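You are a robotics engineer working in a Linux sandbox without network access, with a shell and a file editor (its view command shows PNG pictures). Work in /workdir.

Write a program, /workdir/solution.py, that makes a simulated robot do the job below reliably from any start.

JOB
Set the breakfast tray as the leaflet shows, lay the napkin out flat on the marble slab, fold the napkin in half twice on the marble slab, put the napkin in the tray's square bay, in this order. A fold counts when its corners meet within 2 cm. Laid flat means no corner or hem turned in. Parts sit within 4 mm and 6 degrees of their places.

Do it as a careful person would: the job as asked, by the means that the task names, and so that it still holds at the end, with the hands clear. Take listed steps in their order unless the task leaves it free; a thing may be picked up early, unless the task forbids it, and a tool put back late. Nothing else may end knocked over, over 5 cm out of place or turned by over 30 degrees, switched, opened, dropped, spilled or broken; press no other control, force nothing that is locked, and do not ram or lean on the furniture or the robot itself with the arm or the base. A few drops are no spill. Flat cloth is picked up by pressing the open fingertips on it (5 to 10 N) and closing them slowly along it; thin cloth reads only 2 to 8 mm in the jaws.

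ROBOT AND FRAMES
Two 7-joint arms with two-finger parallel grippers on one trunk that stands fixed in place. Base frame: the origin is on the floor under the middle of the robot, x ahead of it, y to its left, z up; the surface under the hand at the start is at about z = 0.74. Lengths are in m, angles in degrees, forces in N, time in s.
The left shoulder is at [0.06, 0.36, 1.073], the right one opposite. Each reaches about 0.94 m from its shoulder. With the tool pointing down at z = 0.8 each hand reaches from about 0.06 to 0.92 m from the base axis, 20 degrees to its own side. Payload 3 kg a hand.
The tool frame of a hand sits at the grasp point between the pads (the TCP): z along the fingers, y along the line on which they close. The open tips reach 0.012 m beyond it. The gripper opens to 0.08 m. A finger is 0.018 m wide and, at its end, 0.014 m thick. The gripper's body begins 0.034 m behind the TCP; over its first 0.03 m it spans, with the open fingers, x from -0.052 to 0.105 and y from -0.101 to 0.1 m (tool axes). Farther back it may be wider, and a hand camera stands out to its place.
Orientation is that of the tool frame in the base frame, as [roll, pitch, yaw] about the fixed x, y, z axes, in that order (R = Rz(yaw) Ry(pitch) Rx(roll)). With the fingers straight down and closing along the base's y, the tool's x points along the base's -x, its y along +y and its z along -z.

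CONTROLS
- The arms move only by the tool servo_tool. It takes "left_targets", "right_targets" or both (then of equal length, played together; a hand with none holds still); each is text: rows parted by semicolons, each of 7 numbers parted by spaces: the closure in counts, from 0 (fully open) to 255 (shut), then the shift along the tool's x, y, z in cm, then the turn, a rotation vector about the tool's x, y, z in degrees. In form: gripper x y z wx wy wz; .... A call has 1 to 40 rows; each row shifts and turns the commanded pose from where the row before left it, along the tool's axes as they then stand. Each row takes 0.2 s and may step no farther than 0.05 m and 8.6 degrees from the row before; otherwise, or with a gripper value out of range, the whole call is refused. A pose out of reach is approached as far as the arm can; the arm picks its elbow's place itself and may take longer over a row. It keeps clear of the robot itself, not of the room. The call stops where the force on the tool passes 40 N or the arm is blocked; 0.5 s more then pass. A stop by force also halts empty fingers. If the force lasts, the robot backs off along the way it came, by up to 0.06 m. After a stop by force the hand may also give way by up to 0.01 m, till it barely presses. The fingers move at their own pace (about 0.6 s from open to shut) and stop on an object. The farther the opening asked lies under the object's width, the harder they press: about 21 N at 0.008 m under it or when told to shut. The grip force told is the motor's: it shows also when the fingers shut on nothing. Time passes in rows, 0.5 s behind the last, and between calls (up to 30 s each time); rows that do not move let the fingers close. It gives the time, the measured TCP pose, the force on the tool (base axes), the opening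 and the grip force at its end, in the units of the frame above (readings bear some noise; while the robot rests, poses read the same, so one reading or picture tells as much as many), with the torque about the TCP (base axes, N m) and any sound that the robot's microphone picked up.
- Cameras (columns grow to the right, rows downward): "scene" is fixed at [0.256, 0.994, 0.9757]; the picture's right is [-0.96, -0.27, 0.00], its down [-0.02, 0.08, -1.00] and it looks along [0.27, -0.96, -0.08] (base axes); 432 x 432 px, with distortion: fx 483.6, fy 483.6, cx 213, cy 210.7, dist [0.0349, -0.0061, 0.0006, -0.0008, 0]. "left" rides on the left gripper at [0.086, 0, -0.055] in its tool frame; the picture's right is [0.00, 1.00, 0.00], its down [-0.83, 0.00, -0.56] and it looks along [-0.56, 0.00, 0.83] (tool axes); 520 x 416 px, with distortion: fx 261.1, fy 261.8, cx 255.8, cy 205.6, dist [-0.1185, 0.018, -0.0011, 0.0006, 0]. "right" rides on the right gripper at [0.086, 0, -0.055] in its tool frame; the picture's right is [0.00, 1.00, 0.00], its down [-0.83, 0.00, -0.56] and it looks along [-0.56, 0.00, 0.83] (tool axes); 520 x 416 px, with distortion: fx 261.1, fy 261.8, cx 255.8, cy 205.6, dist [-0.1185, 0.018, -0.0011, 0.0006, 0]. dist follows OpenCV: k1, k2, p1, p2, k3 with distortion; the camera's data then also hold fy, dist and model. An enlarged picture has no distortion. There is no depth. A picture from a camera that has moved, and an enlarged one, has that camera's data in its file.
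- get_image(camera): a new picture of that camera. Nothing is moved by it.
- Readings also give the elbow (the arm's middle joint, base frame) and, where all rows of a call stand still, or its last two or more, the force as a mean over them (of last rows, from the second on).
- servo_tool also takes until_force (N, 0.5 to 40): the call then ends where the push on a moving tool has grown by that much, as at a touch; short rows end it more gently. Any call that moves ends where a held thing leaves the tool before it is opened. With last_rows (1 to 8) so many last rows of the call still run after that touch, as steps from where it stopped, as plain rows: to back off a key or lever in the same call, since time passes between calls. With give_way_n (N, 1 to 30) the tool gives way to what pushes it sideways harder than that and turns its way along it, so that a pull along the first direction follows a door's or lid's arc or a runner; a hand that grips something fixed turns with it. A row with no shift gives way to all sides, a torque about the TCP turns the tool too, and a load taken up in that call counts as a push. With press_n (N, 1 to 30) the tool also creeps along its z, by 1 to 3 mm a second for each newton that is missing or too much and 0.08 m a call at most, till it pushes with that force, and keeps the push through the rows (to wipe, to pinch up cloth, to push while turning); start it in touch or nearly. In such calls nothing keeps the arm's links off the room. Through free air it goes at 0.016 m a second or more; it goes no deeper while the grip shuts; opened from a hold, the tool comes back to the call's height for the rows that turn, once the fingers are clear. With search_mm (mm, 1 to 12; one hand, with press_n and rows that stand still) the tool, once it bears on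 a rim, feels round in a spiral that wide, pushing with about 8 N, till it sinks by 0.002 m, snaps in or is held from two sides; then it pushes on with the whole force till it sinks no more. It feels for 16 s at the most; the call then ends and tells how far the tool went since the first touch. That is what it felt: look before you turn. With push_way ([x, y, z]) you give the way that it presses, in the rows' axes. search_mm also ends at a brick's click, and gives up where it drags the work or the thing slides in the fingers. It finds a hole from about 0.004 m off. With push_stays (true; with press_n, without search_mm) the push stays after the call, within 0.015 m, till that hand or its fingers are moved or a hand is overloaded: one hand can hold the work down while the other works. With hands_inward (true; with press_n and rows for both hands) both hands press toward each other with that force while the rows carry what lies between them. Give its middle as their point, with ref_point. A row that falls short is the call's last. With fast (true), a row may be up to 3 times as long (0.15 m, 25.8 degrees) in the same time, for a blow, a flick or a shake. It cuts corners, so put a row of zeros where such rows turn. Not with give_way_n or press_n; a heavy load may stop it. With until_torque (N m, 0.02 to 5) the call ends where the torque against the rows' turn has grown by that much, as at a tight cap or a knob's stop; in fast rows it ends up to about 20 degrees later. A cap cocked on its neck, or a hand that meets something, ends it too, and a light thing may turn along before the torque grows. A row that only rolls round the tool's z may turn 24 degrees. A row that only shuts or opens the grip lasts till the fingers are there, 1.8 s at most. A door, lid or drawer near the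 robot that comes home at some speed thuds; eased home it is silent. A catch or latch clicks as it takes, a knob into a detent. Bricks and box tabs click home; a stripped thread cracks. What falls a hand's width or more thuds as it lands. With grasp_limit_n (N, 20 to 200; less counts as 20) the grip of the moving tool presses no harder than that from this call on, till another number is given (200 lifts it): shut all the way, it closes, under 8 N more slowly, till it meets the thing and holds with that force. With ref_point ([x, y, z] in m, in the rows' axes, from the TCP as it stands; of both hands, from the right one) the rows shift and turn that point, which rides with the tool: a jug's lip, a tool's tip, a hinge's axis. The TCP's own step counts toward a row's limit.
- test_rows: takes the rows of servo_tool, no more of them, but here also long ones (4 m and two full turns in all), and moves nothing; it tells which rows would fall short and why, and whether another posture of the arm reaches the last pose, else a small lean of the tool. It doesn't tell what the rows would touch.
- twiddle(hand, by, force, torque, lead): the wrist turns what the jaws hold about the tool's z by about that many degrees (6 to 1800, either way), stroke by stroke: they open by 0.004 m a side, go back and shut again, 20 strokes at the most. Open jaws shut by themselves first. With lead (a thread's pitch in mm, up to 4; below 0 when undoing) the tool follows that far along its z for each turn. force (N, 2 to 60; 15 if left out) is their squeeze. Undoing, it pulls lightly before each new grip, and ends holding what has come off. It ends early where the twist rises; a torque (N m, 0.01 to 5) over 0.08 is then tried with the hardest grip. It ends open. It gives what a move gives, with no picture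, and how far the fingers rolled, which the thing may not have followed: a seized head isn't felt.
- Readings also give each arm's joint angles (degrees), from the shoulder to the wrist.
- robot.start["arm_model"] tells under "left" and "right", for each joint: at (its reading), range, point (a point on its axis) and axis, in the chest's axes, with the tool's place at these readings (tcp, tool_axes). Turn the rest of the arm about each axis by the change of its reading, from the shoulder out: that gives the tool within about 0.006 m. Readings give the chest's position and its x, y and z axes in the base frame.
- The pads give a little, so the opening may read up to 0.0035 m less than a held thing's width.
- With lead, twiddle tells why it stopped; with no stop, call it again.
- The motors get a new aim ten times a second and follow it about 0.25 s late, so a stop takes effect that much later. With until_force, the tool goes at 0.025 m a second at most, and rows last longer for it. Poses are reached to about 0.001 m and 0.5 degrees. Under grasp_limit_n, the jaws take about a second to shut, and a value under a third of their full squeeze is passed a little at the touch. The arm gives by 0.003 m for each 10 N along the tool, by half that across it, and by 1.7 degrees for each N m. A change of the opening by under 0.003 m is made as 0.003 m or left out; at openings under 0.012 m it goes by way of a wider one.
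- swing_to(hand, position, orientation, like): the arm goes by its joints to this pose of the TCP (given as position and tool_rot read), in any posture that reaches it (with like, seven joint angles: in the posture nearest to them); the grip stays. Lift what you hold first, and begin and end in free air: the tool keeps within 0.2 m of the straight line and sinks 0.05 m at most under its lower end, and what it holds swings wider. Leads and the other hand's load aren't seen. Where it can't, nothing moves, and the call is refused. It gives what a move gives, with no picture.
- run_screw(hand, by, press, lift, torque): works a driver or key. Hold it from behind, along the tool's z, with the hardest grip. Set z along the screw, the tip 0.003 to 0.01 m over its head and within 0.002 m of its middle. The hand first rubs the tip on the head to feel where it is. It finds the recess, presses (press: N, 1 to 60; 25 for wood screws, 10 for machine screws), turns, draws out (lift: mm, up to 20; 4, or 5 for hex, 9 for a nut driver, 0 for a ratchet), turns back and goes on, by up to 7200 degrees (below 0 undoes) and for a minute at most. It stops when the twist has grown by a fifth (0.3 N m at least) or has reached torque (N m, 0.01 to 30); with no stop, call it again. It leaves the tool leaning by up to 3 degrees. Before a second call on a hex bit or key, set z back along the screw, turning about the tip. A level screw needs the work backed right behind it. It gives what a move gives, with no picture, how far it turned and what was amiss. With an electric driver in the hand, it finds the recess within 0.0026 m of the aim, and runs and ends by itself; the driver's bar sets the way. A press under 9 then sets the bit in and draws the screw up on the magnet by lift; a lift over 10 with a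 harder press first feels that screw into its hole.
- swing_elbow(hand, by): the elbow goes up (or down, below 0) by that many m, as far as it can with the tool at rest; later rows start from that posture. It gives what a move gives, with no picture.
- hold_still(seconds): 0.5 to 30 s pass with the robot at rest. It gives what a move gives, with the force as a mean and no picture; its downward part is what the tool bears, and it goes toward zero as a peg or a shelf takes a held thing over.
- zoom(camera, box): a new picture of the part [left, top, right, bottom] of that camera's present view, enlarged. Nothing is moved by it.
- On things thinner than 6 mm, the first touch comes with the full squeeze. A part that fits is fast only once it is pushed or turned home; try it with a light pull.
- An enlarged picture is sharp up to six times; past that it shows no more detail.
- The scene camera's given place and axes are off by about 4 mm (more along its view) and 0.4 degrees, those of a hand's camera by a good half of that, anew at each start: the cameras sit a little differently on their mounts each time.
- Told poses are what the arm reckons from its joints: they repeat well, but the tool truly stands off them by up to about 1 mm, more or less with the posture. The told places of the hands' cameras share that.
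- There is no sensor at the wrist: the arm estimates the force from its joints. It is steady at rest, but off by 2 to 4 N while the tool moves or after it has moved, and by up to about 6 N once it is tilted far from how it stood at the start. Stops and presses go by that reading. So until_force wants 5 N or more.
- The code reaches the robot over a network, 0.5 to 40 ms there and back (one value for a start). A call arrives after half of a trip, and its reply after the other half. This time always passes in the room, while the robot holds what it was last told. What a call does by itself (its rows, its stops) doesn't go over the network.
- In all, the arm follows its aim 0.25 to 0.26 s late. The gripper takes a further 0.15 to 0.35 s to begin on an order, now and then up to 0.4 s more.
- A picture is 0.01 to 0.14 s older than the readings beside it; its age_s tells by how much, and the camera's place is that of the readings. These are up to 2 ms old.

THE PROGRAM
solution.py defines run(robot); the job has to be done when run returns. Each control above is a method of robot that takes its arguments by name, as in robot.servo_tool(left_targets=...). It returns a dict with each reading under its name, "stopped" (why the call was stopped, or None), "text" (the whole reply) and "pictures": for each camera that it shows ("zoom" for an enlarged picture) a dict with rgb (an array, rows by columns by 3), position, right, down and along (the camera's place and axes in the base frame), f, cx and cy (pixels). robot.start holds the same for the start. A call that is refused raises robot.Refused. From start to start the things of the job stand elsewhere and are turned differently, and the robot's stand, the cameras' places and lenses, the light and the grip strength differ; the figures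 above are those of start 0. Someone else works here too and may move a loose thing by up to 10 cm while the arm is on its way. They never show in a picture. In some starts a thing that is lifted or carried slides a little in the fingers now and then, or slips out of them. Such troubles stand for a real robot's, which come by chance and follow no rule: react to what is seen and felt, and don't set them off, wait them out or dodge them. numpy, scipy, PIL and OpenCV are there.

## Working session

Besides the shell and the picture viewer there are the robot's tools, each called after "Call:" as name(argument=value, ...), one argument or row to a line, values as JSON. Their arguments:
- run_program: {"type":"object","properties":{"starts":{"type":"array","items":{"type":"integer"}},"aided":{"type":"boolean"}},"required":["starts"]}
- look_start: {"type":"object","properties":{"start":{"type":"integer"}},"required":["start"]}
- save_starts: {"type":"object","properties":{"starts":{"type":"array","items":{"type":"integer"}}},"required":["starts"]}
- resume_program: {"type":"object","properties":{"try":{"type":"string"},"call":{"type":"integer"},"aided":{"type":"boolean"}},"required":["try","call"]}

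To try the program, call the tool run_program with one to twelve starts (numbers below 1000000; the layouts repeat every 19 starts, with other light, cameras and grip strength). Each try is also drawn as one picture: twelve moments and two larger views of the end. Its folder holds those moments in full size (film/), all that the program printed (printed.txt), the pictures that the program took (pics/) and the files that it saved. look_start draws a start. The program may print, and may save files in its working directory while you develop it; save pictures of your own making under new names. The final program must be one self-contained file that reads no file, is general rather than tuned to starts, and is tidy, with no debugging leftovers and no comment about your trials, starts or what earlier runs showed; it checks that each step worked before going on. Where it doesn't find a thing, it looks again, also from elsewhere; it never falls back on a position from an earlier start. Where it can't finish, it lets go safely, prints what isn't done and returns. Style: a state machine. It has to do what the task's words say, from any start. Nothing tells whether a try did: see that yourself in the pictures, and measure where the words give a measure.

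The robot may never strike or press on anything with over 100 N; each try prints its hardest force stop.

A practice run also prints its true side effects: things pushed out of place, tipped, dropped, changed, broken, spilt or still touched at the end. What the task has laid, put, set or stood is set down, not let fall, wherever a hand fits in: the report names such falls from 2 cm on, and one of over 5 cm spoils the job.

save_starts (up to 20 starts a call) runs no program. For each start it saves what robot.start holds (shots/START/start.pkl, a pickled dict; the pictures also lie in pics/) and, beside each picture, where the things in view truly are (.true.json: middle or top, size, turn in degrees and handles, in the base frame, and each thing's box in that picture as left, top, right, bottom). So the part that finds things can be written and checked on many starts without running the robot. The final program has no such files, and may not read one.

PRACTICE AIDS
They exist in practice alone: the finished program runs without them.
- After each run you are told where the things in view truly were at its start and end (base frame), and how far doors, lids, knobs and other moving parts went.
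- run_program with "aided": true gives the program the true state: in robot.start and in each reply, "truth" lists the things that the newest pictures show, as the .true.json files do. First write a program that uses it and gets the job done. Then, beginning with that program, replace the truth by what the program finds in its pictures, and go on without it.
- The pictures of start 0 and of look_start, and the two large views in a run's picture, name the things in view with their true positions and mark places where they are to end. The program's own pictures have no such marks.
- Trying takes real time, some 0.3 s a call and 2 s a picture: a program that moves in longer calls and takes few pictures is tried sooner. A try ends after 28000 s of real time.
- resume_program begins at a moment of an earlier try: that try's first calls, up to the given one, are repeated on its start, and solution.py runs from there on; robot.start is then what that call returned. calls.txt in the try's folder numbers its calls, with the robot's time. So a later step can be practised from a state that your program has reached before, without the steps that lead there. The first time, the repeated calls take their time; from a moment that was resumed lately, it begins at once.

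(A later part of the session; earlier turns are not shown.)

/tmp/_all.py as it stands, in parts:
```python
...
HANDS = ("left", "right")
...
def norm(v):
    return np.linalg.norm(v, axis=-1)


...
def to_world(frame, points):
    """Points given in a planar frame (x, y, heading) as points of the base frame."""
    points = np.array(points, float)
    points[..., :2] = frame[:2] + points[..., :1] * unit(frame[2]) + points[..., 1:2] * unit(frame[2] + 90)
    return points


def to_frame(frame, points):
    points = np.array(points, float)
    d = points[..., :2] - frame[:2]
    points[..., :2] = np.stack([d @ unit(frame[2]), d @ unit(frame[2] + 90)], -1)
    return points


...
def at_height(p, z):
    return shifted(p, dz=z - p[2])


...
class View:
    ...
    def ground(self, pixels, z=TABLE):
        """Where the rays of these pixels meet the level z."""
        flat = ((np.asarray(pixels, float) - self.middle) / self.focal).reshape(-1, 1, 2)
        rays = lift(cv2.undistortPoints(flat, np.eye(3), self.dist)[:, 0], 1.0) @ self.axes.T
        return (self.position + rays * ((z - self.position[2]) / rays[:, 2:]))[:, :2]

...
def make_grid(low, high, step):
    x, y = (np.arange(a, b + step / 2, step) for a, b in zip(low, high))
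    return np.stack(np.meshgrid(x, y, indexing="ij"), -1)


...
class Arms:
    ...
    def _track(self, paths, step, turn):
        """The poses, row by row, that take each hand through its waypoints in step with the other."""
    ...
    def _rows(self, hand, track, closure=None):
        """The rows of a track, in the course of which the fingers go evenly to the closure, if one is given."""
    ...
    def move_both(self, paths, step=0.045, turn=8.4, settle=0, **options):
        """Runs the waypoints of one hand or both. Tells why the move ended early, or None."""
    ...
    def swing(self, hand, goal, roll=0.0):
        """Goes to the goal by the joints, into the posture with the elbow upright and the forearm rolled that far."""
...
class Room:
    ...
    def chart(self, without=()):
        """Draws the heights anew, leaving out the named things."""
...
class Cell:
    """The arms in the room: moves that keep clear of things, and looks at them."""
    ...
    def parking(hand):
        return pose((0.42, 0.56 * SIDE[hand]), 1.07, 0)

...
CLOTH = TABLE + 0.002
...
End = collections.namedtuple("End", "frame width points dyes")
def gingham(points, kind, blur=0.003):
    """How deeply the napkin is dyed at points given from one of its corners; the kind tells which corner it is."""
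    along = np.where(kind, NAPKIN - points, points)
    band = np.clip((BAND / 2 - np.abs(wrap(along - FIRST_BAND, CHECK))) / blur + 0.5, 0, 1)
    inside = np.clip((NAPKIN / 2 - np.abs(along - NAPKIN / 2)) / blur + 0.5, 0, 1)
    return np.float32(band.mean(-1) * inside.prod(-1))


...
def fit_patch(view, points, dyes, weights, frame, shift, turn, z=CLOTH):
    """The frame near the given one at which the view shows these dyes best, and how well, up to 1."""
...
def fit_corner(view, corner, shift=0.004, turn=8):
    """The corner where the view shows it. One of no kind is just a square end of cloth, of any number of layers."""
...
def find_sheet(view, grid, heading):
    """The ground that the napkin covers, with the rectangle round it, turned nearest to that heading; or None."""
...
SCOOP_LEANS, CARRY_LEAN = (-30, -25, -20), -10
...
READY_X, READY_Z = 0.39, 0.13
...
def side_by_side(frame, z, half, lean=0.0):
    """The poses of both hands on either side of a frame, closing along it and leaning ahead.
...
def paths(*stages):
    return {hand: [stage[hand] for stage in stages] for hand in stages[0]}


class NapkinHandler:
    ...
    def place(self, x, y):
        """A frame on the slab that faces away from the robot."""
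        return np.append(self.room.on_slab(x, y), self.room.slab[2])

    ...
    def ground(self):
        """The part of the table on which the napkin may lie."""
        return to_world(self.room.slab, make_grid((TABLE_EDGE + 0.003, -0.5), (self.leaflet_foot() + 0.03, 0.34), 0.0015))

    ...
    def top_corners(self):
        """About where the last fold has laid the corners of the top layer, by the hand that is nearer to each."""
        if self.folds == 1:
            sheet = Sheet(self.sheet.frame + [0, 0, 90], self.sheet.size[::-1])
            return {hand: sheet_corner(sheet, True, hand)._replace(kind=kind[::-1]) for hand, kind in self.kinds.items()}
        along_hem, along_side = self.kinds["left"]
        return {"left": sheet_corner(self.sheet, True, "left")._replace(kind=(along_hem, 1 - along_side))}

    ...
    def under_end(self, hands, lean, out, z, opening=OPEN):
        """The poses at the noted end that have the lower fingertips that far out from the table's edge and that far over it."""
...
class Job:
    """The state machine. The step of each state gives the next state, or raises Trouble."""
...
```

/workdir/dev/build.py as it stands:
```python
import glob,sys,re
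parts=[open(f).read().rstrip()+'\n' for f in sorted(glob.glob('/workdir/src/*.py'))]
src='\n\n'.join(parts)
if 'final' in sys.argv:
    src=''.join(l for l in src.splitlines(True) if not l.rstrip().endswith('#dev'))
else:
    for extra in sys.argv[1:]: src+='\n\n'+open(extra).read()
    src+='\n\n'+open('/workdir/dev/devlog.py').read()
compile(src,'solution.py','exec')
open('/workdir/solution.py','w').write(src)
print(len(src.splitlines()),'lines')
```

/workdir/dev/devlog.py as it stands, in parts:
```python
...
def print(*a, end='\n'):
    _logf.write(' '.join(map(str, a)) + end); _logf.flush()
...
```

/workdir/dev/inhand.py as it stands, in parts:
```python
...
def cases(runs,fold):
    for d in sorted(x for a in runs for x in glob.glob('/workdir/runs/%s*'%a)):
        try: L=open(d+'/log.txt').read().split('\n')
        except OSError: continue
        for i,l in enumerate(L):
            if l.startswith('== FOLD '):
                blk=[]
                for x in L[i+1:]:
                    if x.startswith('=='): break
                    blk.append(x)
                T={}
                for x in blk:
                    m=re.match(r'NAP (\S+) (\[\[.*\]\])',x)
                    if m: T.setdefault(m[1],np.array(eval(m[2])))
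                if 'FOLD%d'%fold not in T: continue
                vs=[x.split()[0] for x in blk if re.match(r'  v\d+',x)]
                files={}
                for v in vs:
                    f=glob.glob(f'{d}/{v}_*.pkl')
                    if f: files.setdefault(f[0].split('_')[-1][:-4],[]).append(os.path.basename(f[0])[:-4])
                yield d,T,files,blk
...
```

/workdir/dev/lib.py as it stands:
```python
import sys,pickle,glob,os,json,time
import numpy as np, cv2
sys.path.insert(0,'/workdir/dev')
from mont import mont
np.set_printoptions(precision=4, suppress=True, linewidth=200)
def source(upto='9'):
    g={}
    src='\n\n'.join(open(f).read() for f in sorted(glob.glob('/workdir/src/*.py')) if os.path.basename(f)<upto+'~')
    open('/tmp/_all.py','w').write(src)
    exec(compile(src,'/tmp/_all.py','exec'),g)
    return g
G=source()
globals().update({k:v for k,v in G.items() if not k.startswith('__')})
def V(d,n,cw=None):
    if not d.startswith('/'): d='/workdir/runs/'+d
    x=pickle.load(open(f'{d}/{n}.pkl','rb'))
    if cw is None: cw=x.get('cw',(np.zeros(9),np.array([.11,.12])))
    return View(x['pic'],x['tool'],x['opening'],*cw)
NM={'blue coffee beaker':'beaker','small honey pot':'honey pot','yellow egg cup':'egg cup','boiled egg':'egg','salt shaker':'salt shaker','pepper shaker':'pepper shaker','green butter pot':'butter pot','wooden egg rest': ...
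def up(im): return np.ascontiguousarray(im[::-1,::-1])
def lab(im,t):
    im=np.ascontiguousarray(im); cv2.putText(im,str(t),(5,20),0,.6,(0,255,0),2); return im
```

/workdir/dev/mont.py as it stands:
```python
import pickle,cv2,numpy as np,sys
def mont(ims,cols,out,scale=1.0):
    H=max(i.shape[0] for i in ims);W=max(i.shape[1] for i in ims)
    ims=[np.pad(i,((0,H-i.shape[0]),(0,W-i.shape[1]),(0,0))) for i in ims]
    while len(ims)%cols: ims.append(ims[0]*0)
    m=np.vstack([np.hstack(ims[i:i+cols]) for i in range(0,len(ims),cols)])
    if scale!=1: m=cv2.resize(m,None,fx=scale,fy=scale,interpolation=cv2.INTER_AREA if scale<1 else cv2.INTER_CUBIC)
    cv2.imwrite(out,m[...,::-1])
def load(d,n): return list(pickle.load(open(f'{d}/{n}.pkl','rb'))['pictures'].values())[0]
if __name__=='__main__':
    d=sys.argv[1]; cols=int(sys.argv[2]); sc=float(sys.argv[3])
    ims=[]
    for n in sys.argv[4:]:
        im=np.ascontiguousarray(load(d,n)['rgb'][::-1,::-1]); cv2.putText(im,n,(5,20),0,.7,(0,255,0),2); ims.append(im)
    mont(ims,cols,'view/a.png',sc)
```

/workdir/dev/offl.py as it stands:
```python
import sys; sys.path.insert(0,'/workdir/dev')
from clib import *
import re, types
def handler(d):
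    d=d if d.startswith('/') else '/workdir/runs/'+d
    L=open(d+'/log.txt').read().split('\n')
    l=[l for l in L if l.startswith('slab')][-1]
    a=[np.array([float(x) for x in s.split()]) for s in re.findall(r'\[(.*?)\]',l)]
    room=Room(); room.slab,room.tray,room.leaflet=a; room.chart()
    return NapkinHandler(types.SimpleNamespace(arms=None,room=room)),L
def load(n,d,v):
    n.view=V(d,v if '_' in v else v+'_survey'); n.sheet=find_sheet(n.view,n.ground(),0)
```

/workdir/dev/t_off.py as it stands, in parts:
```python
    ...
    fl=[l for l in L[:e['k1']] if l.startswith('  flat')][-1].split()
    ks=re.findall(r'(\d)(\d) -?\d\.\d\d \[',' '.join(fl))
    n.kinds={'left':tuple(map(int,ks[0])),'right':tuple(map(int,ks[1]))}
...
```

```bash
cd /workdir; for f in $(grep -l "joints -2[05]" runs/0[56]*/log.txt); do echo $f; grep "  joints -\|^slab" $f | cut -c1-150 | head -6; done; ls runs/062_start313 | head -80
```

```text
runs/054_start190/log.txt
slab [ 0.4971 -0.0604  0.    ] 0.35281959032766314 [ 0.4891 -0.4067 -0.3606] 0.5721672841747949 [ 0.6438 -0.0552 -4.4526] 0.518674090116394
  joints -20 [13.1, 13.8, 20.4, 159.3, -111.9, 20.0, 52.3] [24.2, 14.8, 13.0, 156.2, -113.9, 16.9, 59.4] None
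  joints -20 [22.0, 17.4, 19.0, 151.5, -118.9, 15.4, 66.4] [27.8, 19.4, 17.9, 147.9, -109.6, 16.3, 61.8] None
  joints -25 [31.5, 19.3, 21.8, 146.5, -92.9, 26.1, 49.9] None
runs/054_start199/log.txt
slab [ 0.4908 -0.0632  0.3005] 0.39228241513064843 [ 0.4846 -0.408   0.3005] 0.5617498816292898 [ 0.6631 -0.0721  3.8612] 0.49343869439843663
  joints -20 [13.1, 14.2, 20.7, 158.9, -112.5, 20.1, 53.7] [23.7, 15.3, 13.4, 155.5, -114.6, 16.5, 59.5] None
  joints -25 [17.6, 16.3, 25.9, 153.7, -122.6, 22.2, 71.8] [29.4, 18.5, 19.3, 148.7, -112.3, 21.2, 66.4] None
  joints -25 [24.3, 20.1, 28.5, 146.9, -94.8, 28.0, 50.7] None
runs/056_start190/log.txt
slab [ 0.4963 -0.0604  0.    ] 0.35390351510713614 [ 0.4883 -0.4067 -0.3606] 0.5765421229716888 [ 0.644  -0.0551 -4.5127] 0.509255029737955
  joints -20 [12.9, 13.9, 20.4, 159.2, -111.8, 19.7, 52.1] [24.3, 15.1, 13.2, 155.7, -113.2, 16.4, 58.8] None
  joints -20 [15.4, 17.9, 24.6, 152.3, -119.5, 17.1, 65.4] [28.1, 19.4, 17.5, 147.8, -109.0, 15.9, 61.7] None
runs/057_start190/log.txt
slab [ 0.4971 -0.0604  0.    ] 0.35281959032766314 [ 0.4891 -0.4067 -0.3606] 0.5721672841747949 [ 0.6438 -0.0552 -4.4526] 0.518674090116394
  joints -20 [12.7, 13.7, 20.3, 159.3, -111.9, 19.7, 51.8] [24.0, 15.2, 13.3, 155.8, -114.9, 16.9, 60.5] None
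  joints -20 [15.4, 17.8, 24.8, 152.3, -118.8, 17.3, 64.8] [27.9, 19.2, 17.6, 148.1, -109.6, 16.1, 62.0] None
  joints -25 [24.1, 20.4, 28.9, 146.8, -94.1, 28.7, 50.0] None
runs/058_start190/log.txt
slab [ 0.4971 -0.0604 -0.3005] 0.3473668617475851 [ 0.4889 -0.4067 -0.3606] 0.5788846556763956 [ 0.644  -0.0549 -4.354 ] 0.5139005508112616
  joints -20 [12.4, 14.1, 21.3, 158.9, -112.8, 19.8, 53.3] [24.3, 15.2, 13.4, 155.7, -113.8, 16.9, 59.7] None
  joints -20 [12.2, 14.0, 21.4, 159.0, -111.1, 19.9, 52.2] [24.3, 15.3, 13.4, 155.6, -112.9, 16.7, 59.3] None
  joints -20 [15.3, 18.0, 25.3, 152.0, -118.5, 17.3, 64.5] [28.0, 19.1, 17.5, 148.1, -109.3, 15.8, 61.6] None
  joints -20 [15.5, 18.1, 25.2, 151.8, -117.5, 17.0, 64.0] [28.0, 19.3, 17.3, 148.0, -109.8, 15.7, 62.0] None
  joints -20 [8.0, 18.9, 31.7, 152.5, -118.0, 19.0, 62.9] [28.3, 19.5, 17.4, 147.7, -108.3, 15.9, 60.9] None
runs/059_start304/log.txt
slab [ 0.4927 -0.0595  0.    ] 0.34262446290201115 [ 0.4847 -0.4043 -0.3005] 0.5432630438912495 [ 0.6402 -0.0542 -4.6449] 0.5173583180467538
  joints -20 [13.2, 14.0, 20.7, 158.9, -112.5, 19.8, 53.3] [24.0, 15.1, 13.7, 155.9, -113.8, 17.1, 59.9] None
  joints -20 [13.3, 14.1, 20.6, 158.9, -113.2, 19.9, 54.2] [24.2, 15.2, 13.1, 155.7, -114.7, 16.4, 59.9] None
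  joints -20 [15.5, 18.0, 25.0, 152.1, -118.5, 16.9, 65.0] [28.0, 19.5, 17.8, 147.9, -108.1, 16.3, 60.7] None
  joints -25 [24.3, 20.3, 29.0, 146.8, -93.4, 28.5, 49.5] None
runs/060_start323/log.txt
slab [ 0.4929 -0.058   0.3005] 0.304918065067001 [ 0.4867 -0.4012  0.    ] 0.5499539327014502 [ 0.6396 -0.0511 -4.4526] 0.48696208311013384
  joints -20 [21.9, 13.3, 12.4, 158.9, -112.9, 18.4, 55.1] [22.6, 15.1, 14.7, 156.1, -113.9, 16.8, 59.5] None
  joints -20 [13.1, 13.8, 20.3, 159.3, -112.9, 19.5, 53.6] [24.7, 15.1, 13.1, 155.9, -113.2, 16.5, 58.9] None
  joints -20 [13.5, 21.4, 21.9, 157.6, -120.8, 25.9, 63.1] [24.1, 22.0, 15.5, 154.1, -123.0, 21.9, 70.2] stopped in row 12 (right hand): the force on 
runs/061_start323/log.txt
  joints -20 [14.1, 13.7, 19.4, 159.2, -111.9, 19.4, 53.1] [22.9, 15.1, 14.4, 156.1, -114.1, 17.3, 59.6] None
runs/062_start313/log.txt
slab [ 0.4953 -0.0595 -0.3005] 0.41227966880796174 [ 0.4871 -0.4042 -0.3606] 0.5868065550625344 [ 0.6676 -0.07    3.5606] 0.496418735490311
  joints -20 [12.8, 21.8, 22.5, 156.7, -120.2, 25.4, 61.9] [24.6, 22.1, 15.4, 153.4, -121.0, 22.3, 68.7] stopped in row 12 (left hand): the force on t
  joints -20 [20.4, 13.7, 13.6, 158.4, -112.4, 18.0, 54.6] [24.0, 15.4, 13.1, 155.4, -114.4, 16.3, 59.1] None
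  joints -20 [21.2, 13.7, 13.1, 158.4, -112.2, 18.0, 54.9] [24.2, 15.4, 13.1, 155.5, -114.8, 16.5, 59.7] None
  joints -20 [13.9, 14.1, 19.9, 158.8, -112.2, 19.7, 53.6] [23.8, 15.2, 13.5, 155.5, -113.6, 16.4, 58.9] None
  joints -20 [15.7, 21.3, 20.9, 157.3, -119.0, 25.1, 62.9] [24.2, 22.1, 16.0, 153.9, -122.1, 21.5, 69.9] stopped in row 11 (left hand): the force on t
runs/062_start342/log.txt
slab [ 0.4944 -0.0587  0.3606] 0.3077971538567971 [ 0.4886 -0.4027  0.    ] 0.5509055786201837 [ 0.6405 -0.0517 -4.2218] 0.4827761792753298
  joints -20 [18.1, 13.9, 16.4, 158.7, -111.1, 19.1, 54.3] [23.5, 15.0, 12.7, 156.0, -116.8, 16.7, 59.9] None
c00.pkl
c01.pkl
c02.pkl
c05.pkl
c07.pkl
c09.pkl
c10.pkl
c100.pkl
c12.pkl
c15.pkl
c17.pkl
c20.pkl
c21.pkl
c23.pkl
c25.pkl
c27.pkl
c30.pkl
c31.pkl
c33.pkl
c35.pkl
c37.pkl
c40.pkl
c41.pkl
c43.pkl
c45.pkl
c47.pkl
c50.pkl
c52.pkl
c55.pkl
c56.pkl
c58.pkl
c60.pkl
c62.pkl
c65.pkl
c66.pkl
c68.pkl
c70.pkl
c72.pkl
c74.pkl
c77.pkl
c78.pkl
c80.pkl
c82.pkl
c84.pkl
c87.pkl
c88.pkl
c90.pkl
c92.pkl
c94.pkl
c97.pkl
c98.pkl
calls.txt
done103_egg cup.pkl
done107_egg.pkl
done115_honey pot.pkl
done122_beaker.pkl
done126_butter pot.pkl
done130_salt shaker.pkl
done134_pepper shaker.pkl
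down101_egg cup.pkl
down105_egg.pkl
down109_honey pot.pkl
down113_honey pot.pkl
down117_beaker.pkl
down120_beaker.pkl
down124_butter pot.pkl
down128_salt shaker.pkl
down132_pepper shaker.pkl
film
film.png
held110_honey pot.pkl
held118_beaker.pkl
hover100_egg cup.pkl
hover104_egg.pkl
hover108_honey pot.pkl
hover111_honey pot.pkl
hover112_honey pot.pkl
hover116_beaker.pkl
hover119_beaker.pkl
hover123_butter pot.pkl
```

```bash
cd /workdir; cat > dev/x_reach.py <<'E'
def run(robot):
    job = Job(robot); arms, room, n = job.arms, job.room, job.napkin
    room.slab, room.tray, room.leaflet = np.array([0.4925, -0.0595, 0.0]), np.array([0.4871, -0.4042, 0.0]), np.array([0.6676, -0.07, 3.5])
    room.chart()
    arms.move_both({hand: [at_height(arms.aim[hand], 1.08), Cell.parking(hand)] for hand in HANDS})
    hands = ("right", "left")
    for hand in hands:
        ready = n.place(max(-0.17, READY_X - room.slab[0]), n.line)
        arms.swing(hand, side_by_side(ready, READY_Z + 0.03, 0.16, SCOOP_LEANS[0])[hand], -120)
    for folds, width in ((0, 0.316), (1, 0.16)):
        n.folds = folds
        n.end = End(n.place(n.brink, n.line), width, None, None)
        for out, z in ((0.042, 0.02), (0.034, 0.012), (0.024, -0.033), (0.019, -0.028), (0.007, -0.028)):
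            for lean in (-30, -27, -25, -22, -20):
                P = paths(n.under_end(hands, -20, 0.042, 0.02), n.under_end(hands, lean, out, z))
                tracks = arms._track(P, 0.15, 30)
                rows = {hand + "_targets": ";".join(arms._rows(hand, track)) for hand, track in tracks.items()}
                print(folds, out, z, lean, robot.test_rows(**rows)["text"].replace("\n", " | ")[:420])
E
python3 dev/build.py dev/x_reach.py
```

```text
2805 lines
```

Call:
run_program(
  starts=[313],
  aided=true,
)

```text
start 313: the program ran to its end; ended at 9 s after 53 calls; force stops 0; side effects: none; picture: runs/063_start313/film.png
truly, at the start (base frame, m): blue coffee beaker middle [0.734, 0.238, 0.773], turned 49.0 degrees; small honey pot middle [0.581, 0.313, 0.766], turned -177.0 degrees; yellow egg cup middle [0.604, 0.179, 0.763], turned 91.0 degrees; boiled egg middle [0.411, 0.304, 0.767], turned 22.0 degrees; salt shaker middle [0.406, 0.202, 0.769], turned -167.0 degrees; pepper shaker middle [0.337, 0.308, 0.769], turned 6.0 degrees; green butter pot middle [0.339, 0.187, 0.754], turned -107.0 degrees; napkin middle [0.444, -0.107, 0.754], its own corners [[0.47, -0.066, 0.741], [0.533, -0.131, 0.742], [0.438, -0.238, 0.741], [0.295, -0.041, 0.741]], 40% lying open; marble slab top [0.495, -0.06, 0.74], turned 90.0 degrees; tray's square bay top [0.421, -0.406, 0.747], turned -90.0 degrees; breakfast tray middle [0.488, -0.406, 0.756], turned -90.0 degrees; wooden egg rest middle [0.46, 0.32, 0.749], turned -90.0 degrees; breakfast leaflet middle [0.764, -0.063, 0.873], turned -86.0 degrees; red feeder roof middle [0.525, 0.5, 0.78], turned 0.0 degrees; cork stopper middle [0.515, -0.603, 0.765], turned -90.0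 degrees; level float middle [0.44, -0.605, 0.785], turned -90.0 degrees
truly, at the end (base frame, m): blue coffee beaker middle [0.734, 0.238, 0.773], turned 49.0 degrees; small honey pot middle [0.581, 0.313, 0.766], turned -177.0 degrees; yellow egg cup middle [0.604, 0.179, 0.763], turned 91.0 degrees; boiled egg middle [0.411, 0.304, 0.767], turned 22.0 degrees; salt shaker middle [0.406, 0.202, 0.769], turned -167.0 degrees; pepper shaker middle [0.337, 0.308, 0.769], turned 6.0 degrees; green butter pot middle [0.339, 0.187, 0.754], turned -107.0 degrees; napkin middle [0.444, -0.107, 0.754], its own corners [[0.47, -0.066, 0.741], [0.533, -0.131, 0.742], [0.438, -0.238, 0.741], [0.295, -0.041, 0.741]], 40% lying open; marble slab top [0.495, -0.06, 0.74], turned 90.0 degrees; wooden egg rest middle [0.46, 0.32, 0.749], turned -90.0 degrees; breakfast tray middle [0.488, -0.406, 0.756], turned -90.0 degrees; breakfast leaflet middle [0.764, -0.063, 0.873], turned -86.0 degrees; red feeder roof middle [0.525, 0.5, 0.78], turned 0.0 degrees; fat ball middle [0.355, 0.53, 0.781], turned -90.0 degrees
```

```bash
cd /workdir; cut -c1-330 runs/063_start313/log.txt
```

```text
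  SWING right [  0.3901  -0.1739   0.8999  89.926   -5.59   -30.0036] [38.6, -11.2, -12.2, 163.2, -83.8, 20.1, 15.1]
  SWING left [  0.3897   0.1458   0.9002 -89.9109   2.037  -30.0854] [43.2, -8.9, -14.2, 160.8, -85.2, 17.9, 19.4]
0 0.042 0.02 -30 every row is in reach
0 0.042 0.02 -27 every row is in reach
0 0.042 0.02 -25 every row is in reach
0 0.042 0.02 -22 every row is in reach
0 0.042 0.02 -20 every row is in reach
0 0.034 0.012 -30 every row is in reach
0 0.034 0.012 -27 every row is in reach
0 0.034 0.012 -25 every row is in reach
0 0.034 0.012 -22 every row is in reach
0 0.034 0.012 -20 every row is in reach
0 0.024 -0.033 -30 left hand would fall short: row 3 (row 3: the arm would meet the robot's body; short by 0.015 m and 3.0 degrees; no clear posture reaches the last pose from here; it does with the tool turned by [0.0, 15.0, 0.0] degrees about the base axes) | right hand would fall short: row 3 (row 3: the arm would meet the ro
0 0.024 -0.033 -27 left hand would fall short: row 3 (row 3: the arm would meet the robot's body; short by 0.014 m and 2.0 degrees; no clear posture reaches the last pose from here; it does with the tool turned by [0.0, 15.0, 0.0] degrees about the base axes) | right hand would fall short: row 3 (row 3: the arm would meet the ro
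0 0.024 -0.033 -25 left hand would fall short: row 3 (row 3: the arm would meet the robot's body; short by 0.011 m and 1.0 degrees; no clear posture reaches the last pose from here; it does with the tool turned by [0.0, 15.0, 0.0] degrees about the base axes) | right hand would fall short: row 3 (row 3: the arm would meet the ro
0 0.024 -0.033 -22 every row is in reach
0 0.024 -0.033 -20 every row is in reach
0 0.019 -0.028 -30 left hand would fall short: row 3 (row 3: the arm would meet the robot's body; short by 0.007 m and 2.0 degrees; no clear posture reaches the last pose from here; it does with the tool turned by [0.0, 15.0, 0.0] degrees about the base axes) | right hand would fall short: row 3 (row 3: the arm would meet the ro
0 0.019 -0.028 -27 every row is in reach
0 0.019 -0.028 -25 every row is in reach
0 0.019 -0.028 -22 every row is in reach
0 0.019 -0.028 -20 every row is in reach
0 0.007 -0.028 -30 every row is in reach
0 0.007 -0.028 -27 every row is in reach
0 0.007 -0.028 -25 every row is in reach
0 0.007 -0.028 -22 every row is in reach
0 0.007 -0.028 -20 every row is in reach
1 0.042 0.02 -30 every row is in reach
1 0.042 0.02 -27 every row is in reach
1 0.042 0.02 -25 every row is in reach
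1 0.042 0.02 -22 every row is in reach
1 0.042 0.02 -20 every row is in reach
1 0.034 0.012 -30 every row is in reach
1 0.034 0.012 -27 every row is in reach
1 0.034 0.012 -25 every row is in reach
1 0.034 0.012 -22 every row is in reach
1 0.034 0.012 -20 every row is in reach
1 0.024 -0.033 -30 left hand would fall short: row 3 (row 3: the arm would meet the robot's body; short by 0.017 m and 3.0 degrees; no clear posture reaches the last pose from here; it does with the tool turned by [0.0, 15.0, -2.0] degrees about the base axes) | right hand would fall short: row 3 (row 3: the arm would meet the r
1 0.024 -0.033 -27 left hand would fall short: row 3 (row 3: the arm would meet the robot's body; short by 0.014 m and 2.0 degrees; no clear posture reaches the last pose from here; it does with the tool turned by [0.0, 15.0, -2.0] degrees about the base axes) | right hand would fall short: row 3 (row 3: the arm would meet the r
1 0.024 -0.033 -25 left hand would fall short: row 3 (row 3: the arm would meet the robot's body; short by 0.012 m and 1.0 degrees; no clear posture reaches the last pose from here; it does with the tool turned by [0.0, 15.0, -2.0] degrees about the base axes) | right hand would fall short: row 3 (row 3: the arm would meet the r
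1 0.024 -0.033 -22 every row is in reach
1 0.024 -0.033 -20 every row is in reach
1 0.019 -0.028 -30 left hand would fall short: row 3 (row 3: the arm would meet the robot's body; short by 0.007 m and 2.0 degrees; no clear posture reaches the last pose from here; it does with the tool turned by [0.0, 15.0, -2.0] degrees about the base axes) | right hand would fall short: row 3 (row 3: the arm would meet the r
1 0.019 -0.028 -27 every row is in reach
1 0.019 -0.028 -25 every row is in reach
1 0.019 -0.028 -22 every row is in reach
1 0.019 -0.028 -20 every row is in reach
1 0.007 -0.028 -30 every row is in reach
1 0.007 -0.028 -27 every row is in reach
1 0.007 -0.028 -25 every row is in reach
1 0.007 -0.028 -22 every row is in reach
1 0.007 -0.028 -20 every row is in reach
```

```bash
cd /workdir; cat > dev/g7.py <<'E'
import glob,re,sys,numpy as np
for d in sorted(glob.glob('/workdir/runs/06[0-2]*')):
    try: L=open(d+'/log.txt').read().split('\n')
    except OSError: continue
    out=[];cur=[];sh=None
    for l in L:
        if l.startswith('  sheet (array'):
            a=[np.array([float(x) for x in s.split(',')]) for s in re.findall(r'\[(.*?)\]',l)]; sh=a
        elif l.startswith('  end ') and sh is not None:
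            a=[np.array([float(x) for x in s.split()]) for s in re.findall(r'\[(.*?)\]',l)]
            m=(a[0]+a[1])/2; v=a[0]-a[1]; v/=np.linalg.norm(v); f=np.array([v[1],-v[0]])
            t=np.radians(sh[0][2]); u=np.array([np.cos(t),np.sin(t)]); w=np.array([-u[1],u[0]])
            far=max((sh[0][:2]+i*u*sh[1][0]/2+j*w*sh[1][1]/2-m)@f for i in(-1,1) for j in(-1,1))
            cur.append(round(far*1000)); sh=None
        elif l.startswith('== ') and l.split()[1] not in('OFFER','READ_NAPKIN') and cur:
            out.append(l.split()[1][:6]+str(cur)); cur=[]
    print(d.split('/')[-1],' '.join(out)[:400])
E
python3 dev/g7.py
```

```text
060_start320 FOLD[321, 323] FOLD[323, 323] STOW[161, 159]
060_start321 FOLD[326, 323, 325] FOLD[324, 326, 328]
060_start322 FOLD[322, 324] FOLD[325, 325, 326] STOW[168, 168, 169]
060_start323 HANG_O[273, 309] FOLD[322, 321] HANG_O[157, 158]
060_start324 FOLD[323, 322] FOLD[322, 322, 324] STOW[164, 161]
060_start325 HANG_O[322, 318] FOLD[325, 324] FOLD[322, 322, 324] STOW[165, 160]
060_start326 FOLD[327, 329] FOLD[324, 324, 325] STOW[165, 161]
060_start327 FOLD[321, 322] FOLD[323, 322, 323] STOW[162, 161]
060_start328 FOLD[322, 321] FOLD[323, 324, 323] STOW[162, 159]
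060_start329 FOLD[321, 326] FOLD[322, 320, 324] STOW[164, 160]
060_start330 FOLD[326, 325] FOLD[323, 321, 324] STOW[162, 158]
060_start331 FOLD[320, 323, 322] FOLD[323, 322, 323] STOW[162, 160]
061_start323 TURN_O[274, 308]
062_start312 
062_start313 FOLD[324, 326] FOLD[292, 291] FOLD[292, 292, 292] FOLD[292, 292, 292] FOLD[291, 292, 292] FOLD[257, 258] FOLD[259, 260, 259] FOLD[260, 259, 259] FOLD[259] FOLD[260, 259, 259] FOLD[262, 258, 260]
062_start314 FOLD[322, 322] FOLD[322, 319, 323] STOW[162, 158]
062_start315 TURN_O[308, 311] FOLD[325, 329, 324] TURN_O[312, 308, 307] FOLD[325, 326]
062_start316 TURN_O[283, 282] FOLD[323, 323] FOLD[324] FOLD[321, 324] FOLD[324, 325, 329] STOW[165, 163]
062_start317 TURN_O[310, 319] FOLD[326, 325] FOLD[324, 327, 328] TURN_O[293, 295]
062_start318 FOLD[321, 326] FOLD[323, 321, 324] STOW[166, 161]
062_start319 
062_start341 
062_start342 FOLD[323, 321]
062_start344 TURN_O[298, 319] FOLD[323, 324] FOLD[324, 327] FOLD[324, 322, 324] STOW[167, 162]
062_start346 FOLD[322, 322] FOLD[324, 322, 325] STOW[165, 162]
```

```bash
cd /workdir; cat dev/clib.py; cat dev/f10.py | head -50; ls dev
```

```text
import sys; sys.path.insert(0,'/workdir/dev')
from lib import *
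def P(f,white=(.11,.12)):
    pic=json.load(open(f+'.json')); pic['rgb']=cv2.imread(f+'.png')[...,::-1]
    return View(pic,pose((0,0),3,0),.08,np.zeros(9),np.array(white))
def plan(v,c,half=.27,res=.0012,corners=(),pts=(),z=.742,txt=''):
    g=make_grid(np.array(c[:2])-half,np.array(c[:2])+half,res)[::-1,::-1]
    im=np.ascontiguousarray(v.sample(v.rgb,v.project(lift(g,z))))
    px=lambda p:(int(round((g[0,0,1]-p[1])/res)),int(round((g[0,0,0]-p[0])/res)))
    for k in corners:
        a,b,d=to_world(k.frame,[[.05,0],[0,0],[0,.05]])
        col=(0,255,0) if k.score>.7 else (0,128,255)
        cv2.line(im,px(a),px(b),col,1);cv2.line(im,px(b),px(d),col,1); cv2.putText(im,'%d%d %.2f'%(*k.kind,k.score),px(b),0,.45,col,1)
    for p in pts: cv2.circle(im,px(p),3,(255,255,0),1)
    return lab(im,txt)
def pic_after(d,t,kind='get_image'):
    calls=[l.split() for l in open(d+'/calls.txt') if 'get_image' in l or 'zoom' in l]
    files=sorted([f for f in glob.glob(d+'/pics/*.json') if not f.split('/')[-1].startswith('000') and 'true' not in f],key=lambda f:int(f.split('/')[-1].split('_')[0]))
    return [f[:-5] for c,f in zip(calls,files) if c[3]==kind and float(c[1])>t+.05]
from f4 import *
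from offl import handler
R=[]
for e in sets(sys.argv[1:]):
    if mx(e['F'])>60: continue
    info(e); hem,side=e['hem'],e['side']; L=e['L']; F1=e['F1']
    n,_=handler(e['d'])
    k=[i for i,l in enumerate(L[:e['k']]) if l.startswith('NAP FOLD1')][-1]
    v=V(e['d'],[x.split()[0] for x in L[k:] if re.match(r'  v\d+ *$',x)][0]+'_survey')
    sh=find_sheet(v,n.ground(),-90)
    A=face(v,np.array([*F1[2,:2],180]),(side,hem),(.13,.13),CLOTH+.002,shift=.016)[0]
    B=face(v,np.array([*F1[1,:2],90]),(1-hem,side),(.13,.13),CLOTH+.002,shift=.016)[0]
    ax=unit(bearing(B[:2]-A[:2])); mid=(A[:2]+B[:2])/2; out=unit(bearing(ax)+90)
    h=(sh.frame[:2]-mid)@ax
    r=dict(h=h,len=norm(B[:2]-A[:2])-.32,size=sh.size[0]-.32,wid=sh.size[1]-.16,near=(F1[2:,:2].mean(0)-A[:2])@ax,far=(F1[:2,:2].mean(0)-B[:2])@ax,to=(F1[3,:2]-A[:2])@ax,bo=(F1[0,:2]-B[:2])@ax,
       nl=(F1[3,:2]-A[:2])@out,fl=(F1[0,:2]-B[:2])@out,edge=(sh.frame[:2]-mid)@out+sh.size[1]/2,ang=wrap(bearing(ax)-sh.frame[2])/1000*5.6)
    R.append(r); print(e['d'][-12:],*['%4.0f'%(x*1000) for x in r.values()])
K=list(R[0]); X=np.array([[r[k] for k in K] for r in R])*1000
print(' '*12,*['%4s'%k for k in K]);print('mean        ',*['%4.0f'%v for v in np.nanmean(X,0)]); print('sd          ',*['%4.1f'%v for v in np.nanstd(X,0)])
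C=np.corrcoef(X.T)
for k in ('near','far','to','bo','nl','fl'): print('%12s'%k,*['%4.0f'%(v*100) for v in C[K.index(k)]])
base0.py
bases.txt
build.py
cal010.pkl
clib.py
devlog.py
ed.py
end1.pkl
endlook.py
endset.py
f1.py
f10.py
f1b.py
f2.py
f3.py
f4.py
f5.py
f6.py
f7.py
f8.py
f9.py
fc2.pkl
foldset.py
g1.py
g2.py
g3.py
g4.py
g5.py
g6.py
g7.py
h.py
h_cloth.py
ik.py
inhand.py
kv.py
lib.py
lint.py
mkh.py
mont.py
notray.py
offl.py
rep.py
sc2.py
see.py
sm.py
stowv.py
summ.py
surv.py
sv.py
sw.py
t1.py
t_cal.py
t_close.py
t_conf.py
t_corner.py
t_down.py
t_edge.py
t_fall.py
t_fall2.py
t_fall3.py
t_fc.py
t_fc2.py
t_flank.py
t_flat0.py
t_flat1.py
t_fv.py
t_grips.py
t_heap.py
t_heap2.py
t_hover.py
t_in.py
t_inh2.py
t_inhand.py
t_land.py
t_land1.py
t_layouts.py
t_leaf0.py
t_leaf1.py
t_ly.py
t_manifold.py
t_manifold2.py
t_off.py
t_out.py
t_parts0.py
t_parts1.py
t_parts2.py
t_pep.py
t_prof.py
t_sheet.py
t_stance.py
t_tips.py
t_tray0.py
t_tray1.py
t_tray2.py
t_tray3.py
t_tray4.py
t_z.py
topple.py
v.py
v3.py
vec.py
x_all.py
x_dress.py
x_edge.py
x_fold.py
x_fold1.py
x_fold2.py
x_hand.py
x_hem.py
x_iron.py
x_job.py
x_job2.py
x_pinch.py
x_post.py
x_reach.py
x_spread.py
x_two.py
x_util.py
```

```bash
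cd /workdir/dev; cat lib.py | head -30; cat > g8.py <<'E'
from offl import *
import builtins, lib, pickle
rows=[]
for pat in sys.argv[1:]:
  for d in sorted(glob.glob('/workdir/runs/%s*'%pat)):
    try: n,L=handler(d)
    except Exception: continue
    kinds=None
    for i,l in enumerate(L):
        if l.startswith('  flat'):
            k=re.findall(r'(\d)(\d) -?\d\.\d\d \[',l)
            if len(k)==4: kinds={'left':tuple(map(int,k[0])),'right':tuple(map(int,k[1]))}
        m=re.match(r'PAIRS (FOLD1|STROKE1) (\S+) (\S+).* z (.*)',l)
        if m and kinds:
            vs=[x.split()[0] for x in L[i:i+12] if re.match(r'  v\d+ *$',x)]
            if not vs: continue
            try: n.view=V(d,vs[0]+'_survey')
            except Exception: continue
            n.sheet=find_sheet(n.view,n.ground(),-90); n.kinds=kinds; n.folds=1
            if not n.sheet: continue
            r=[]
            for h,top in n.top_corners().items():
                c=fit_corner(n.view,top,.014,8)
                outline=fit_corner(n.view,top._replace(kind=None),.012,6)
                tip,face=(make_grid((0.004,0.004),(s,s),s/25).reshape(-1,2) for s in (.075,.135))
                guess=np.append(to_world(outline.frame,(.0105,.0105)),outline.frame[2])
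                fr,sc=fit_patch(n.view,tip,gingham(tip,top.kind),np.ones(len(tip)),guess,.0155,8,CLOTH+.004)
                _,ev=fit_patch(n.view,face,gingham(face,top.kind,.005),np.ones(len(face)),fr,.004,4,CLOTH+.004)
                sh=to_frame(outline.frame,fr[:2])*1000
                r.append('t%.2f o%.2f p%.2f e%.2f (%3.0f %3.0f)'%(c.score,outline.score,sc,ev,*sh))
            print(d.split('/')[-1].replace('_start','_'),vs[0],'%-7s %5s %5s'%m.groups()[:3],'|',' | '.join(r),'|',np.round(n.sheet.size*1000),'%.2f'%n.sheet.fill,flush=True)
E
python3 g8.py 058 059 060 061 062 2>&1 | tee /tmp/g8.txt | sort -k3,3 -k5,5n
```

```text
import sys,pickle,glob,os,json,time
import numpy as np, cv2
sys.path.insert(0,'/workdir/dev')
from mont import mont
np.set_printoptions(precision=4, suppress=True, linewidth=200)
def source(upto='9'):
    g={}
    src='\n\n'.join(open(f).read() for f in sorted(glob.glob('/workdir/src/*.py')) if os.path.basename(f)<upto+'~')
    open('/tmp/_all.py','w').write(src)
    exec(compile(src,'/tmp/_all.py','exec'),g)
    return g
G=source()
globals().update({k:v for k,v in G.items() if not k.startswith('__')})
def V(d,n,cw=None):
    if not d.startswith('/'): d='/workdir/runs/'+d
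    x=pickle.load(open(f'{d}/{n}.pkl','rb'))
    if cw is None: cw=x.get('cw',(np.zeros(9),np.array([.11,.12])))
    return View(x['pic'],x['tool'],x['opening'],*cw)
NM={'blue coffee beaker':'beaker','small honey pot':'honey pot','yellow egg cup':'egg cup','boiled egg':'egg','salt shaker':'salt shaker','pepper shaker':'pepper shaker','green butter pot':'butter pot','wooden egg rest':'egg rest'}
def up(im): return np.ascontiguousarray(im[::-1,::-1])
def lab(im,t):
    im=np.ascontiguousarray(im); cv2.putText(im,str(t),(5,20),0,.6,(0,255,0),2); return im
058_191 v26 FOLD1     1/1   2/2 | t0.94 o0.82 p0.83 e0.85 (  2   3) | t0.97 o0.85 p0.89 e0.93 (  1   5) | [330. 162.] 0.96
059_306 v29 FOLD1     2/1   3/3 | t0.94 o0.82 p0.83 e0.84 (  3   2) | t0.95 o0.85 p0.85 e0.91 (  1   1) | [329. 163.] 0.94
060_329 v24 FOLD1     3/2   3/3 | t0.92 o0.82 p0.83 e0.89 (  4   6) | t0.95 o0.85 p0.89 e0.93 (  2   4) | [329. 165.] 0.94
060_331 v25 FOLD1     3/3   4/3 | t0.95 o0.82 p0.83 e0.88 (  5   5) | t0.93 o0.84 p0.80 e0.86 (  2   1) | [329. 162.] 0.94
060_325 v35 FOLD1     5/5   5/4 | t0.95 o0.82 p0.84 e0.87 (  4   7) | t0.95 o0.84 p0.84 e0.88 (  2   3) | [329. 163.] 0.95
062_318 v25 FOLD1     4/4   5/4 | t0.95 o0.82 p0.85 e0.92 (  2   6) | t0.96 o0.84 p0.87 e0.93 (  1   3) | [329. 162.] 0.95
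058_196 v24 FOLD1     1/1   6/5 | t0.94 o0.82 p0.83 e0.83 (  2   4) | t0.96 o0.86 p0.88 e0.91 (  2   4) | [330. 164.] 0.94
059_310 v24 FOLD1     6/6   6/6 | t0.95 o0.83 p0.86 e0.91 (  4   6) | t0.93 o0.84 p0.92 e0.95 (  3   6) | [330. 163.] 0.95
058_200 v23 FOLD1     5/5   7/6 | t0.97 o0.83 p0.88 e0.92 (  6   5) | t0.94 o0.86 p0.91 e0.95 (  3   5) | [330. 164.] 0.96
058_207 v24 FOLD1     5/5   7/3 | t0.94 o0.83 p0.82 e0.85 (  4   5) | t0.96 o0.84 p0.87 e0.91 (  2   2) | [329. 162.] 0.94
060_320 v24 FOLD1     2/2   7/4 | t0.95 o0.83 p0.84 e0.91 (  2   4) | t0.94 o0.85 p0.86 e0.92 (  2   4) | [330. 164.] 0.95
062_317 v43 FOLD1     5/5   7/7 | t0.93 o0.84 p0.81 e0.85 (  0   3) | t0.88 o0.86 p0.88 e0.90 (  5   2) | [335. 162.] 0.94
058_208 v42 FOLD1     4/4   8/8 | t0.94 o0.84 p0.84 e0.88 (  0   1) | t0.95 o0.85 p0.84 e0.89 (  7  -4) | [333. 162.] 0.93
060_328 v23 FOLD1     5/5   8/7 | t0.94 o0.81 p0.80 e0.85 (  2   5) | t0.87 o0.85 p0.89 e0.91 (  2   7) | [330. 165.] 0.93
062_314 v23 FOLD1     7/7   8/6 | t0.93 o0.81 p0.79 e0.83 (  5   5) | t0.87 o0.85 p0.89 e0.92 (  4   6) | [331. 164.] 0.93
062_316 v39 FOLD1     7/6   8/6 | t0.68 o0.85 p0.85 e0.87 (  7   5) | t0.61 o0.85 p0.90 e0.95 (  1   8) | [335. 165.] 0.95
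059_301 v24 FOLD1     1/1   9/5 | t0.91 o0.82 p0.82 e0.85 (  2   7) | t0.96 o0.84 p0.84 e0.87 (  1   4) | [330. 164.] 0.94
058_203 v45 FOLD1     9/9  10/8 | t0.92 o0.84 p0.75 e0.83 (  1   3) | t0.85 o0.87 p0.91 e0.93 (  7   1) | [335. 162.] 0.94
059_302 v49 FOLD1     8/7  10/5 | t0.96 o0.85 p0.89 e0.92 (  4   2) | t0.84 o0.84 p0.85 e0.90 (  6   7) | [332. 163.] 0.94
062_346 v25 FOLD1     2/1 10/10 | t0.94 o0.84 p0.85 e0.87 (  4   6) | t0.94 o0.85 p0.90 e0.92 (  2   4) | [330. 164.] 0.93
059_300 v35 FOLD1     4/3  11/8 | t0.90 o0.83 p0.84 e0.85 (  5   6) | t0.96 o0.84 p0.87 e0.91 (  1   4) | [332. 162.] 0.94
060_324 v24 FOLD1     5/4  11/6 | t0.95 o0.83 p0.86 e0.92 (  2   5) | t0.95 o0.85 p0.85 e0.91 (  2   3) | [330. 165.] 0.95
060_326 v23 FOLD1     9/9  11/9 | t0.92 o0.84 p0.85 e0.88 (  3   6) | t0.84 o0.84 p0.85 e0.88 (  2   9) | [329. 165.] 0.93
059_305 v24 FOLD1    10/7 12/11 | t0.91 o0.83 p0.85 e0.90 (  3   6) | t0.95 o0.85 p0.89 e0.93 (  1   4) | [332. 165.] 0.94
060_321 v47 FOLD1   11/11 12/12 | t0.92 o0.83 p0.90 e0.93 (  2   4) | t0.96 o0.84 p0.84 e0.92 (  1   2) | [333. 164.] 0.93
059_308 v25 FOLD1   11/11  13/4 | t0.91 o0.84 p0.87 e0.91 (  4   6) | t0.89 o0.84 p0.86 e0.88 (  0   8) | [332. 167.] 0.93
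060_330 v25 FOLD1     8/8  13/9 | t0.93 o0.82 p0.84 e0.90 (  2   5) | t0.96 o0.85 p0.85 e0.89 (  1   4) | [329. 163.] 0.93
058_195 v44 FOLD1     6/6  14/1 | t0.93 o0.82 p0.85 e0.89 (  5   5) | t0.95 o0.85 p0.89 e0.92 (  2   3) | [330. 165.] 0.95
058_201 v39 FOLD1     8/8  14/9 | t0.87 o0.83 p0.71 e0.79 (  5  -0) | t0.92 o0.85 p0.88 e0.90 (  4   5) | [330. 163.] 0.92
062_315 v41 FOLD1     4/0 14/14 | t0.88 o0.84 p0.74 e0.83 ( -1   4) | t0.77 o0.84 p0.89 e0.92 (  1  15) | [331. 163.] 0.94
062_316 v76 FOLD1     9/6 14/13 | t0.95 o0.84 p0.82 e0.90 (  1   3) | t0.93 o0.84 p0.88 e0.91 (  1   4) | [333. 164.] 0.92
062_342 v57 FOLD1     9/8 14/10 | t0.68 o0.84 p0.88 e0.89 (  8   5) | t0.88 o0.84 p0.85 e0.88 (  4   2) | [335. 165.] 0.93
058_194 v23 FOLD1   14/14  15/5 | t0.96 o0.84 p0.86 e0.90 (  5   4) | t0.93 o0.85 p0.80 e0.84 (  2   1) | [330. 163.] 0.94
058_205 v35 FOLD1     2/2 16/12 | t0.88 o0.82 p0.80 e0.84 (  6   5) | t0.97 o0.85 p0.88 e0.90 (  1   2) | [335. 162.] 0.94
059_311 v51 FOLD1    12/5 16/16 | t0.90 o0.82 p0.72 e0.79 (  3   2) | t0.92 o0.85 p0.87 e0.88 (  4  -3) | [334. 162.] 0.94
062_344 v66 FOLD1     3/3  16/8 | t0.92 o0.82 p0.78 e0.79 (  3   4) | t0.82 o0.87 p0.86 e0.88 (  1   9) | [332. 162.] 0.94
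059_304 v43 FOLD1     6/6  18/9 | t0.73 o0.83 p0.73 e0.81 (  5   6) | t0.91 o0.85 p0.84 e0.87 (  6   1) | [332. 164.] 0.95
058_190 v43 FOLD1   11/11 19/14 | t0.91 o0.83 p0.82 e0.85 (  1   5) | t0.97 o0.85 p0.87 e0.91 (  2   2) | [335. 163.] 0.92
059_303 v50 FOLD1   14/14 19/15 | t0.88 o0.85 p0.87 e0.91 (  1   7) | t0.79 o0.87 p0.36 e0.51 ( -0   3) | [336. 166.] 0.92
059_309 v50 FOLD1     4/3 20/17 | t0.91 o0.83 p0.73 e0.77 (  1   6) | t0.95 o0.85 p0.88 e0.92 ( -3   3) | [333. 162.] 0.94
060_323 v44 FOLD1    10/8 21/18 | t0.53 o0.83 p0.05 e0.27 ( 14   3) | t0.91 o0.84 p0.85 e0.76 (  3   7) | [329. 161.] 0.94
060_327 v23 FOLD1    11/2 23/21 | t0.93 o0.83 p0.85 e0.89 (  3   6) | t0.79 o0.84 p0.86 e0.90 ( -3  15) | [330. 165.] 0.92
062_315 v92 FOLD1     5/2 25/25 | t0.92 o0.84 p0.75 e0.87 ( -0   2) | t0.60 o0.87 p0.78 e0.90 (  0  13) | [332. 165.] 0.95
062_344 v33 FOLD1   18/13 31/23 | t0.73 o0.84 p0.83 e0.73 ( 29   7) | t0.87 o0.90 p0.75 e0.88 (  3  -2) | [336. 159.] 0.95
060_322 v46 FOLD1    15/7 34/34 | t0.86 o0.83 p0.89 e0.89 (  4   3) | t0.93 o0.85 p0.77 e0.87 (  6   1) | [333. 165.] 0.94
060_329 v26 STROKE1   2/1   3/3 | t0.94 o0.83 p0.85 e0.89 (  5   2) | t0.96 o0.85 p0.89 e0.93 (  1   4) | [330. 164.] 0.94
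060_331 v27 STROKE1   2/1   4/3 | t0.95 o0.82 p0.83 e0.88 (  7   3) | t0.93 o0.84 p0.81 e0.87 (  0   3) | [329. 165.] 0.92
062_318 v27 STROKE1   3/3   4/4 | t0.96 o0.82 p0.86 e0.92 (  2   5) | t0.96 o0.84 p0.87 e0.94 (  0   4) | [329. 163.] 0.95
060_325 v37 STROKE1   4/4   5/4 | t0.96 o0.82 p0.85 e0.88 (  3   5) | t0.95 o0.84 p0.84 e0.88 (  1   3) | [328. 164.] 0.95
060_320 v26 STROKE1   2/2   7/4 | t0.96 o0.83 p0.84 e0.90 (  3   3) | t0.94 o0.84 p0.86 e0.91 (  3   3) | [329. 165.] 0.95
060_324 v26 STROKE1   3/2   7/4 | t0.97 o0.83 p0.87 e0.92 (  1   5) | t0.96 o0.85 p0.86 e0.92 (  1   4) | [327. 165.] 0.95
062_314 v25 STROKE1   7/7   7/4 | t0.93 o0.81 p0.78 e0.85 (  3   6) | t0.88 o0.85 p0.90 e0.93 (  2   7) | [329. 164.] 0.93
062_317 v45 STROKE1   5/5   7/7 | t0.94 o0.83 p0.84 e0.88 (  0   3) | t0.89 o0.86 p0.88 e0.90 (  6   2) | [332. 163.] 0.94
060_328 v25 STROKE1   4/4   8/8 | t0.95 o0.81 p0.81 e0.86 (  2   4) | t0.88 o0.85 p0.90 e0.92 (  2   7) | [330. 165.] 0.93
060_326 v25 STROKE1   7/4   9/9 | t0.95 o0.84 p0.87 e0.89 (  4   5) | t0.82 o0.84 p0.86 e0.89 (  0  11) | [328. 165.] 0.93
062_346 v27 STROKE1   1/1   9/9 | t0.95 o0.83 p0.85 e0.87 (  3   7) | t0.97 o0.86 p0.91 e0.93 (  2   3) | [330. 164.] 0.93
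062_316 v78 STROKE1   7/6 10/10 | t0.96 o0.84 p0.84 e0.91 (  1   2) | t0.97 o0.85 p0.92 e0.92 ( -0   4) | [332. 164.] 0.93
060_321 v49 STROKE1 11/10 11/11 | t0.93 o0.84 p0.91 e0.93 (  3   3) | t0.97 o0.84 p0.87 e0.92 (  2   1) | [332. 165.] 0.93
060_330 v27 STROKE1   8/8  11/9 | t0.96 o0.82 p0.86 e0.91 (  5   4) | t0.97 o0.85 p0.86 e0.90 (  1   2) | [328. 163.] 0.94
062_344 v68 STROKE1   3/3  14/8 | t0.93 o0.82 p0.81 e0.81 (  3   3) | t0.84 o0.86 p0.87 e0.88 (  2   7) | [332. 163.] 0.93
060_327 v25 STROKE1   9/2 22/20 | t0.94 o0.83 p0.86 e0.89 (  5   5) | t0.80 o0.84 p0.88 e0.89 ( -2  14) | [331. 164.] 0.92
060_322 v48 STROKE1   9/5 35/34 | t0.89 o0.83 p0.91 e0.90 (  4   2) | t0.96 o0.85 p0.86 e0.91 (  4   1) | [333. 166.] 0.93
```

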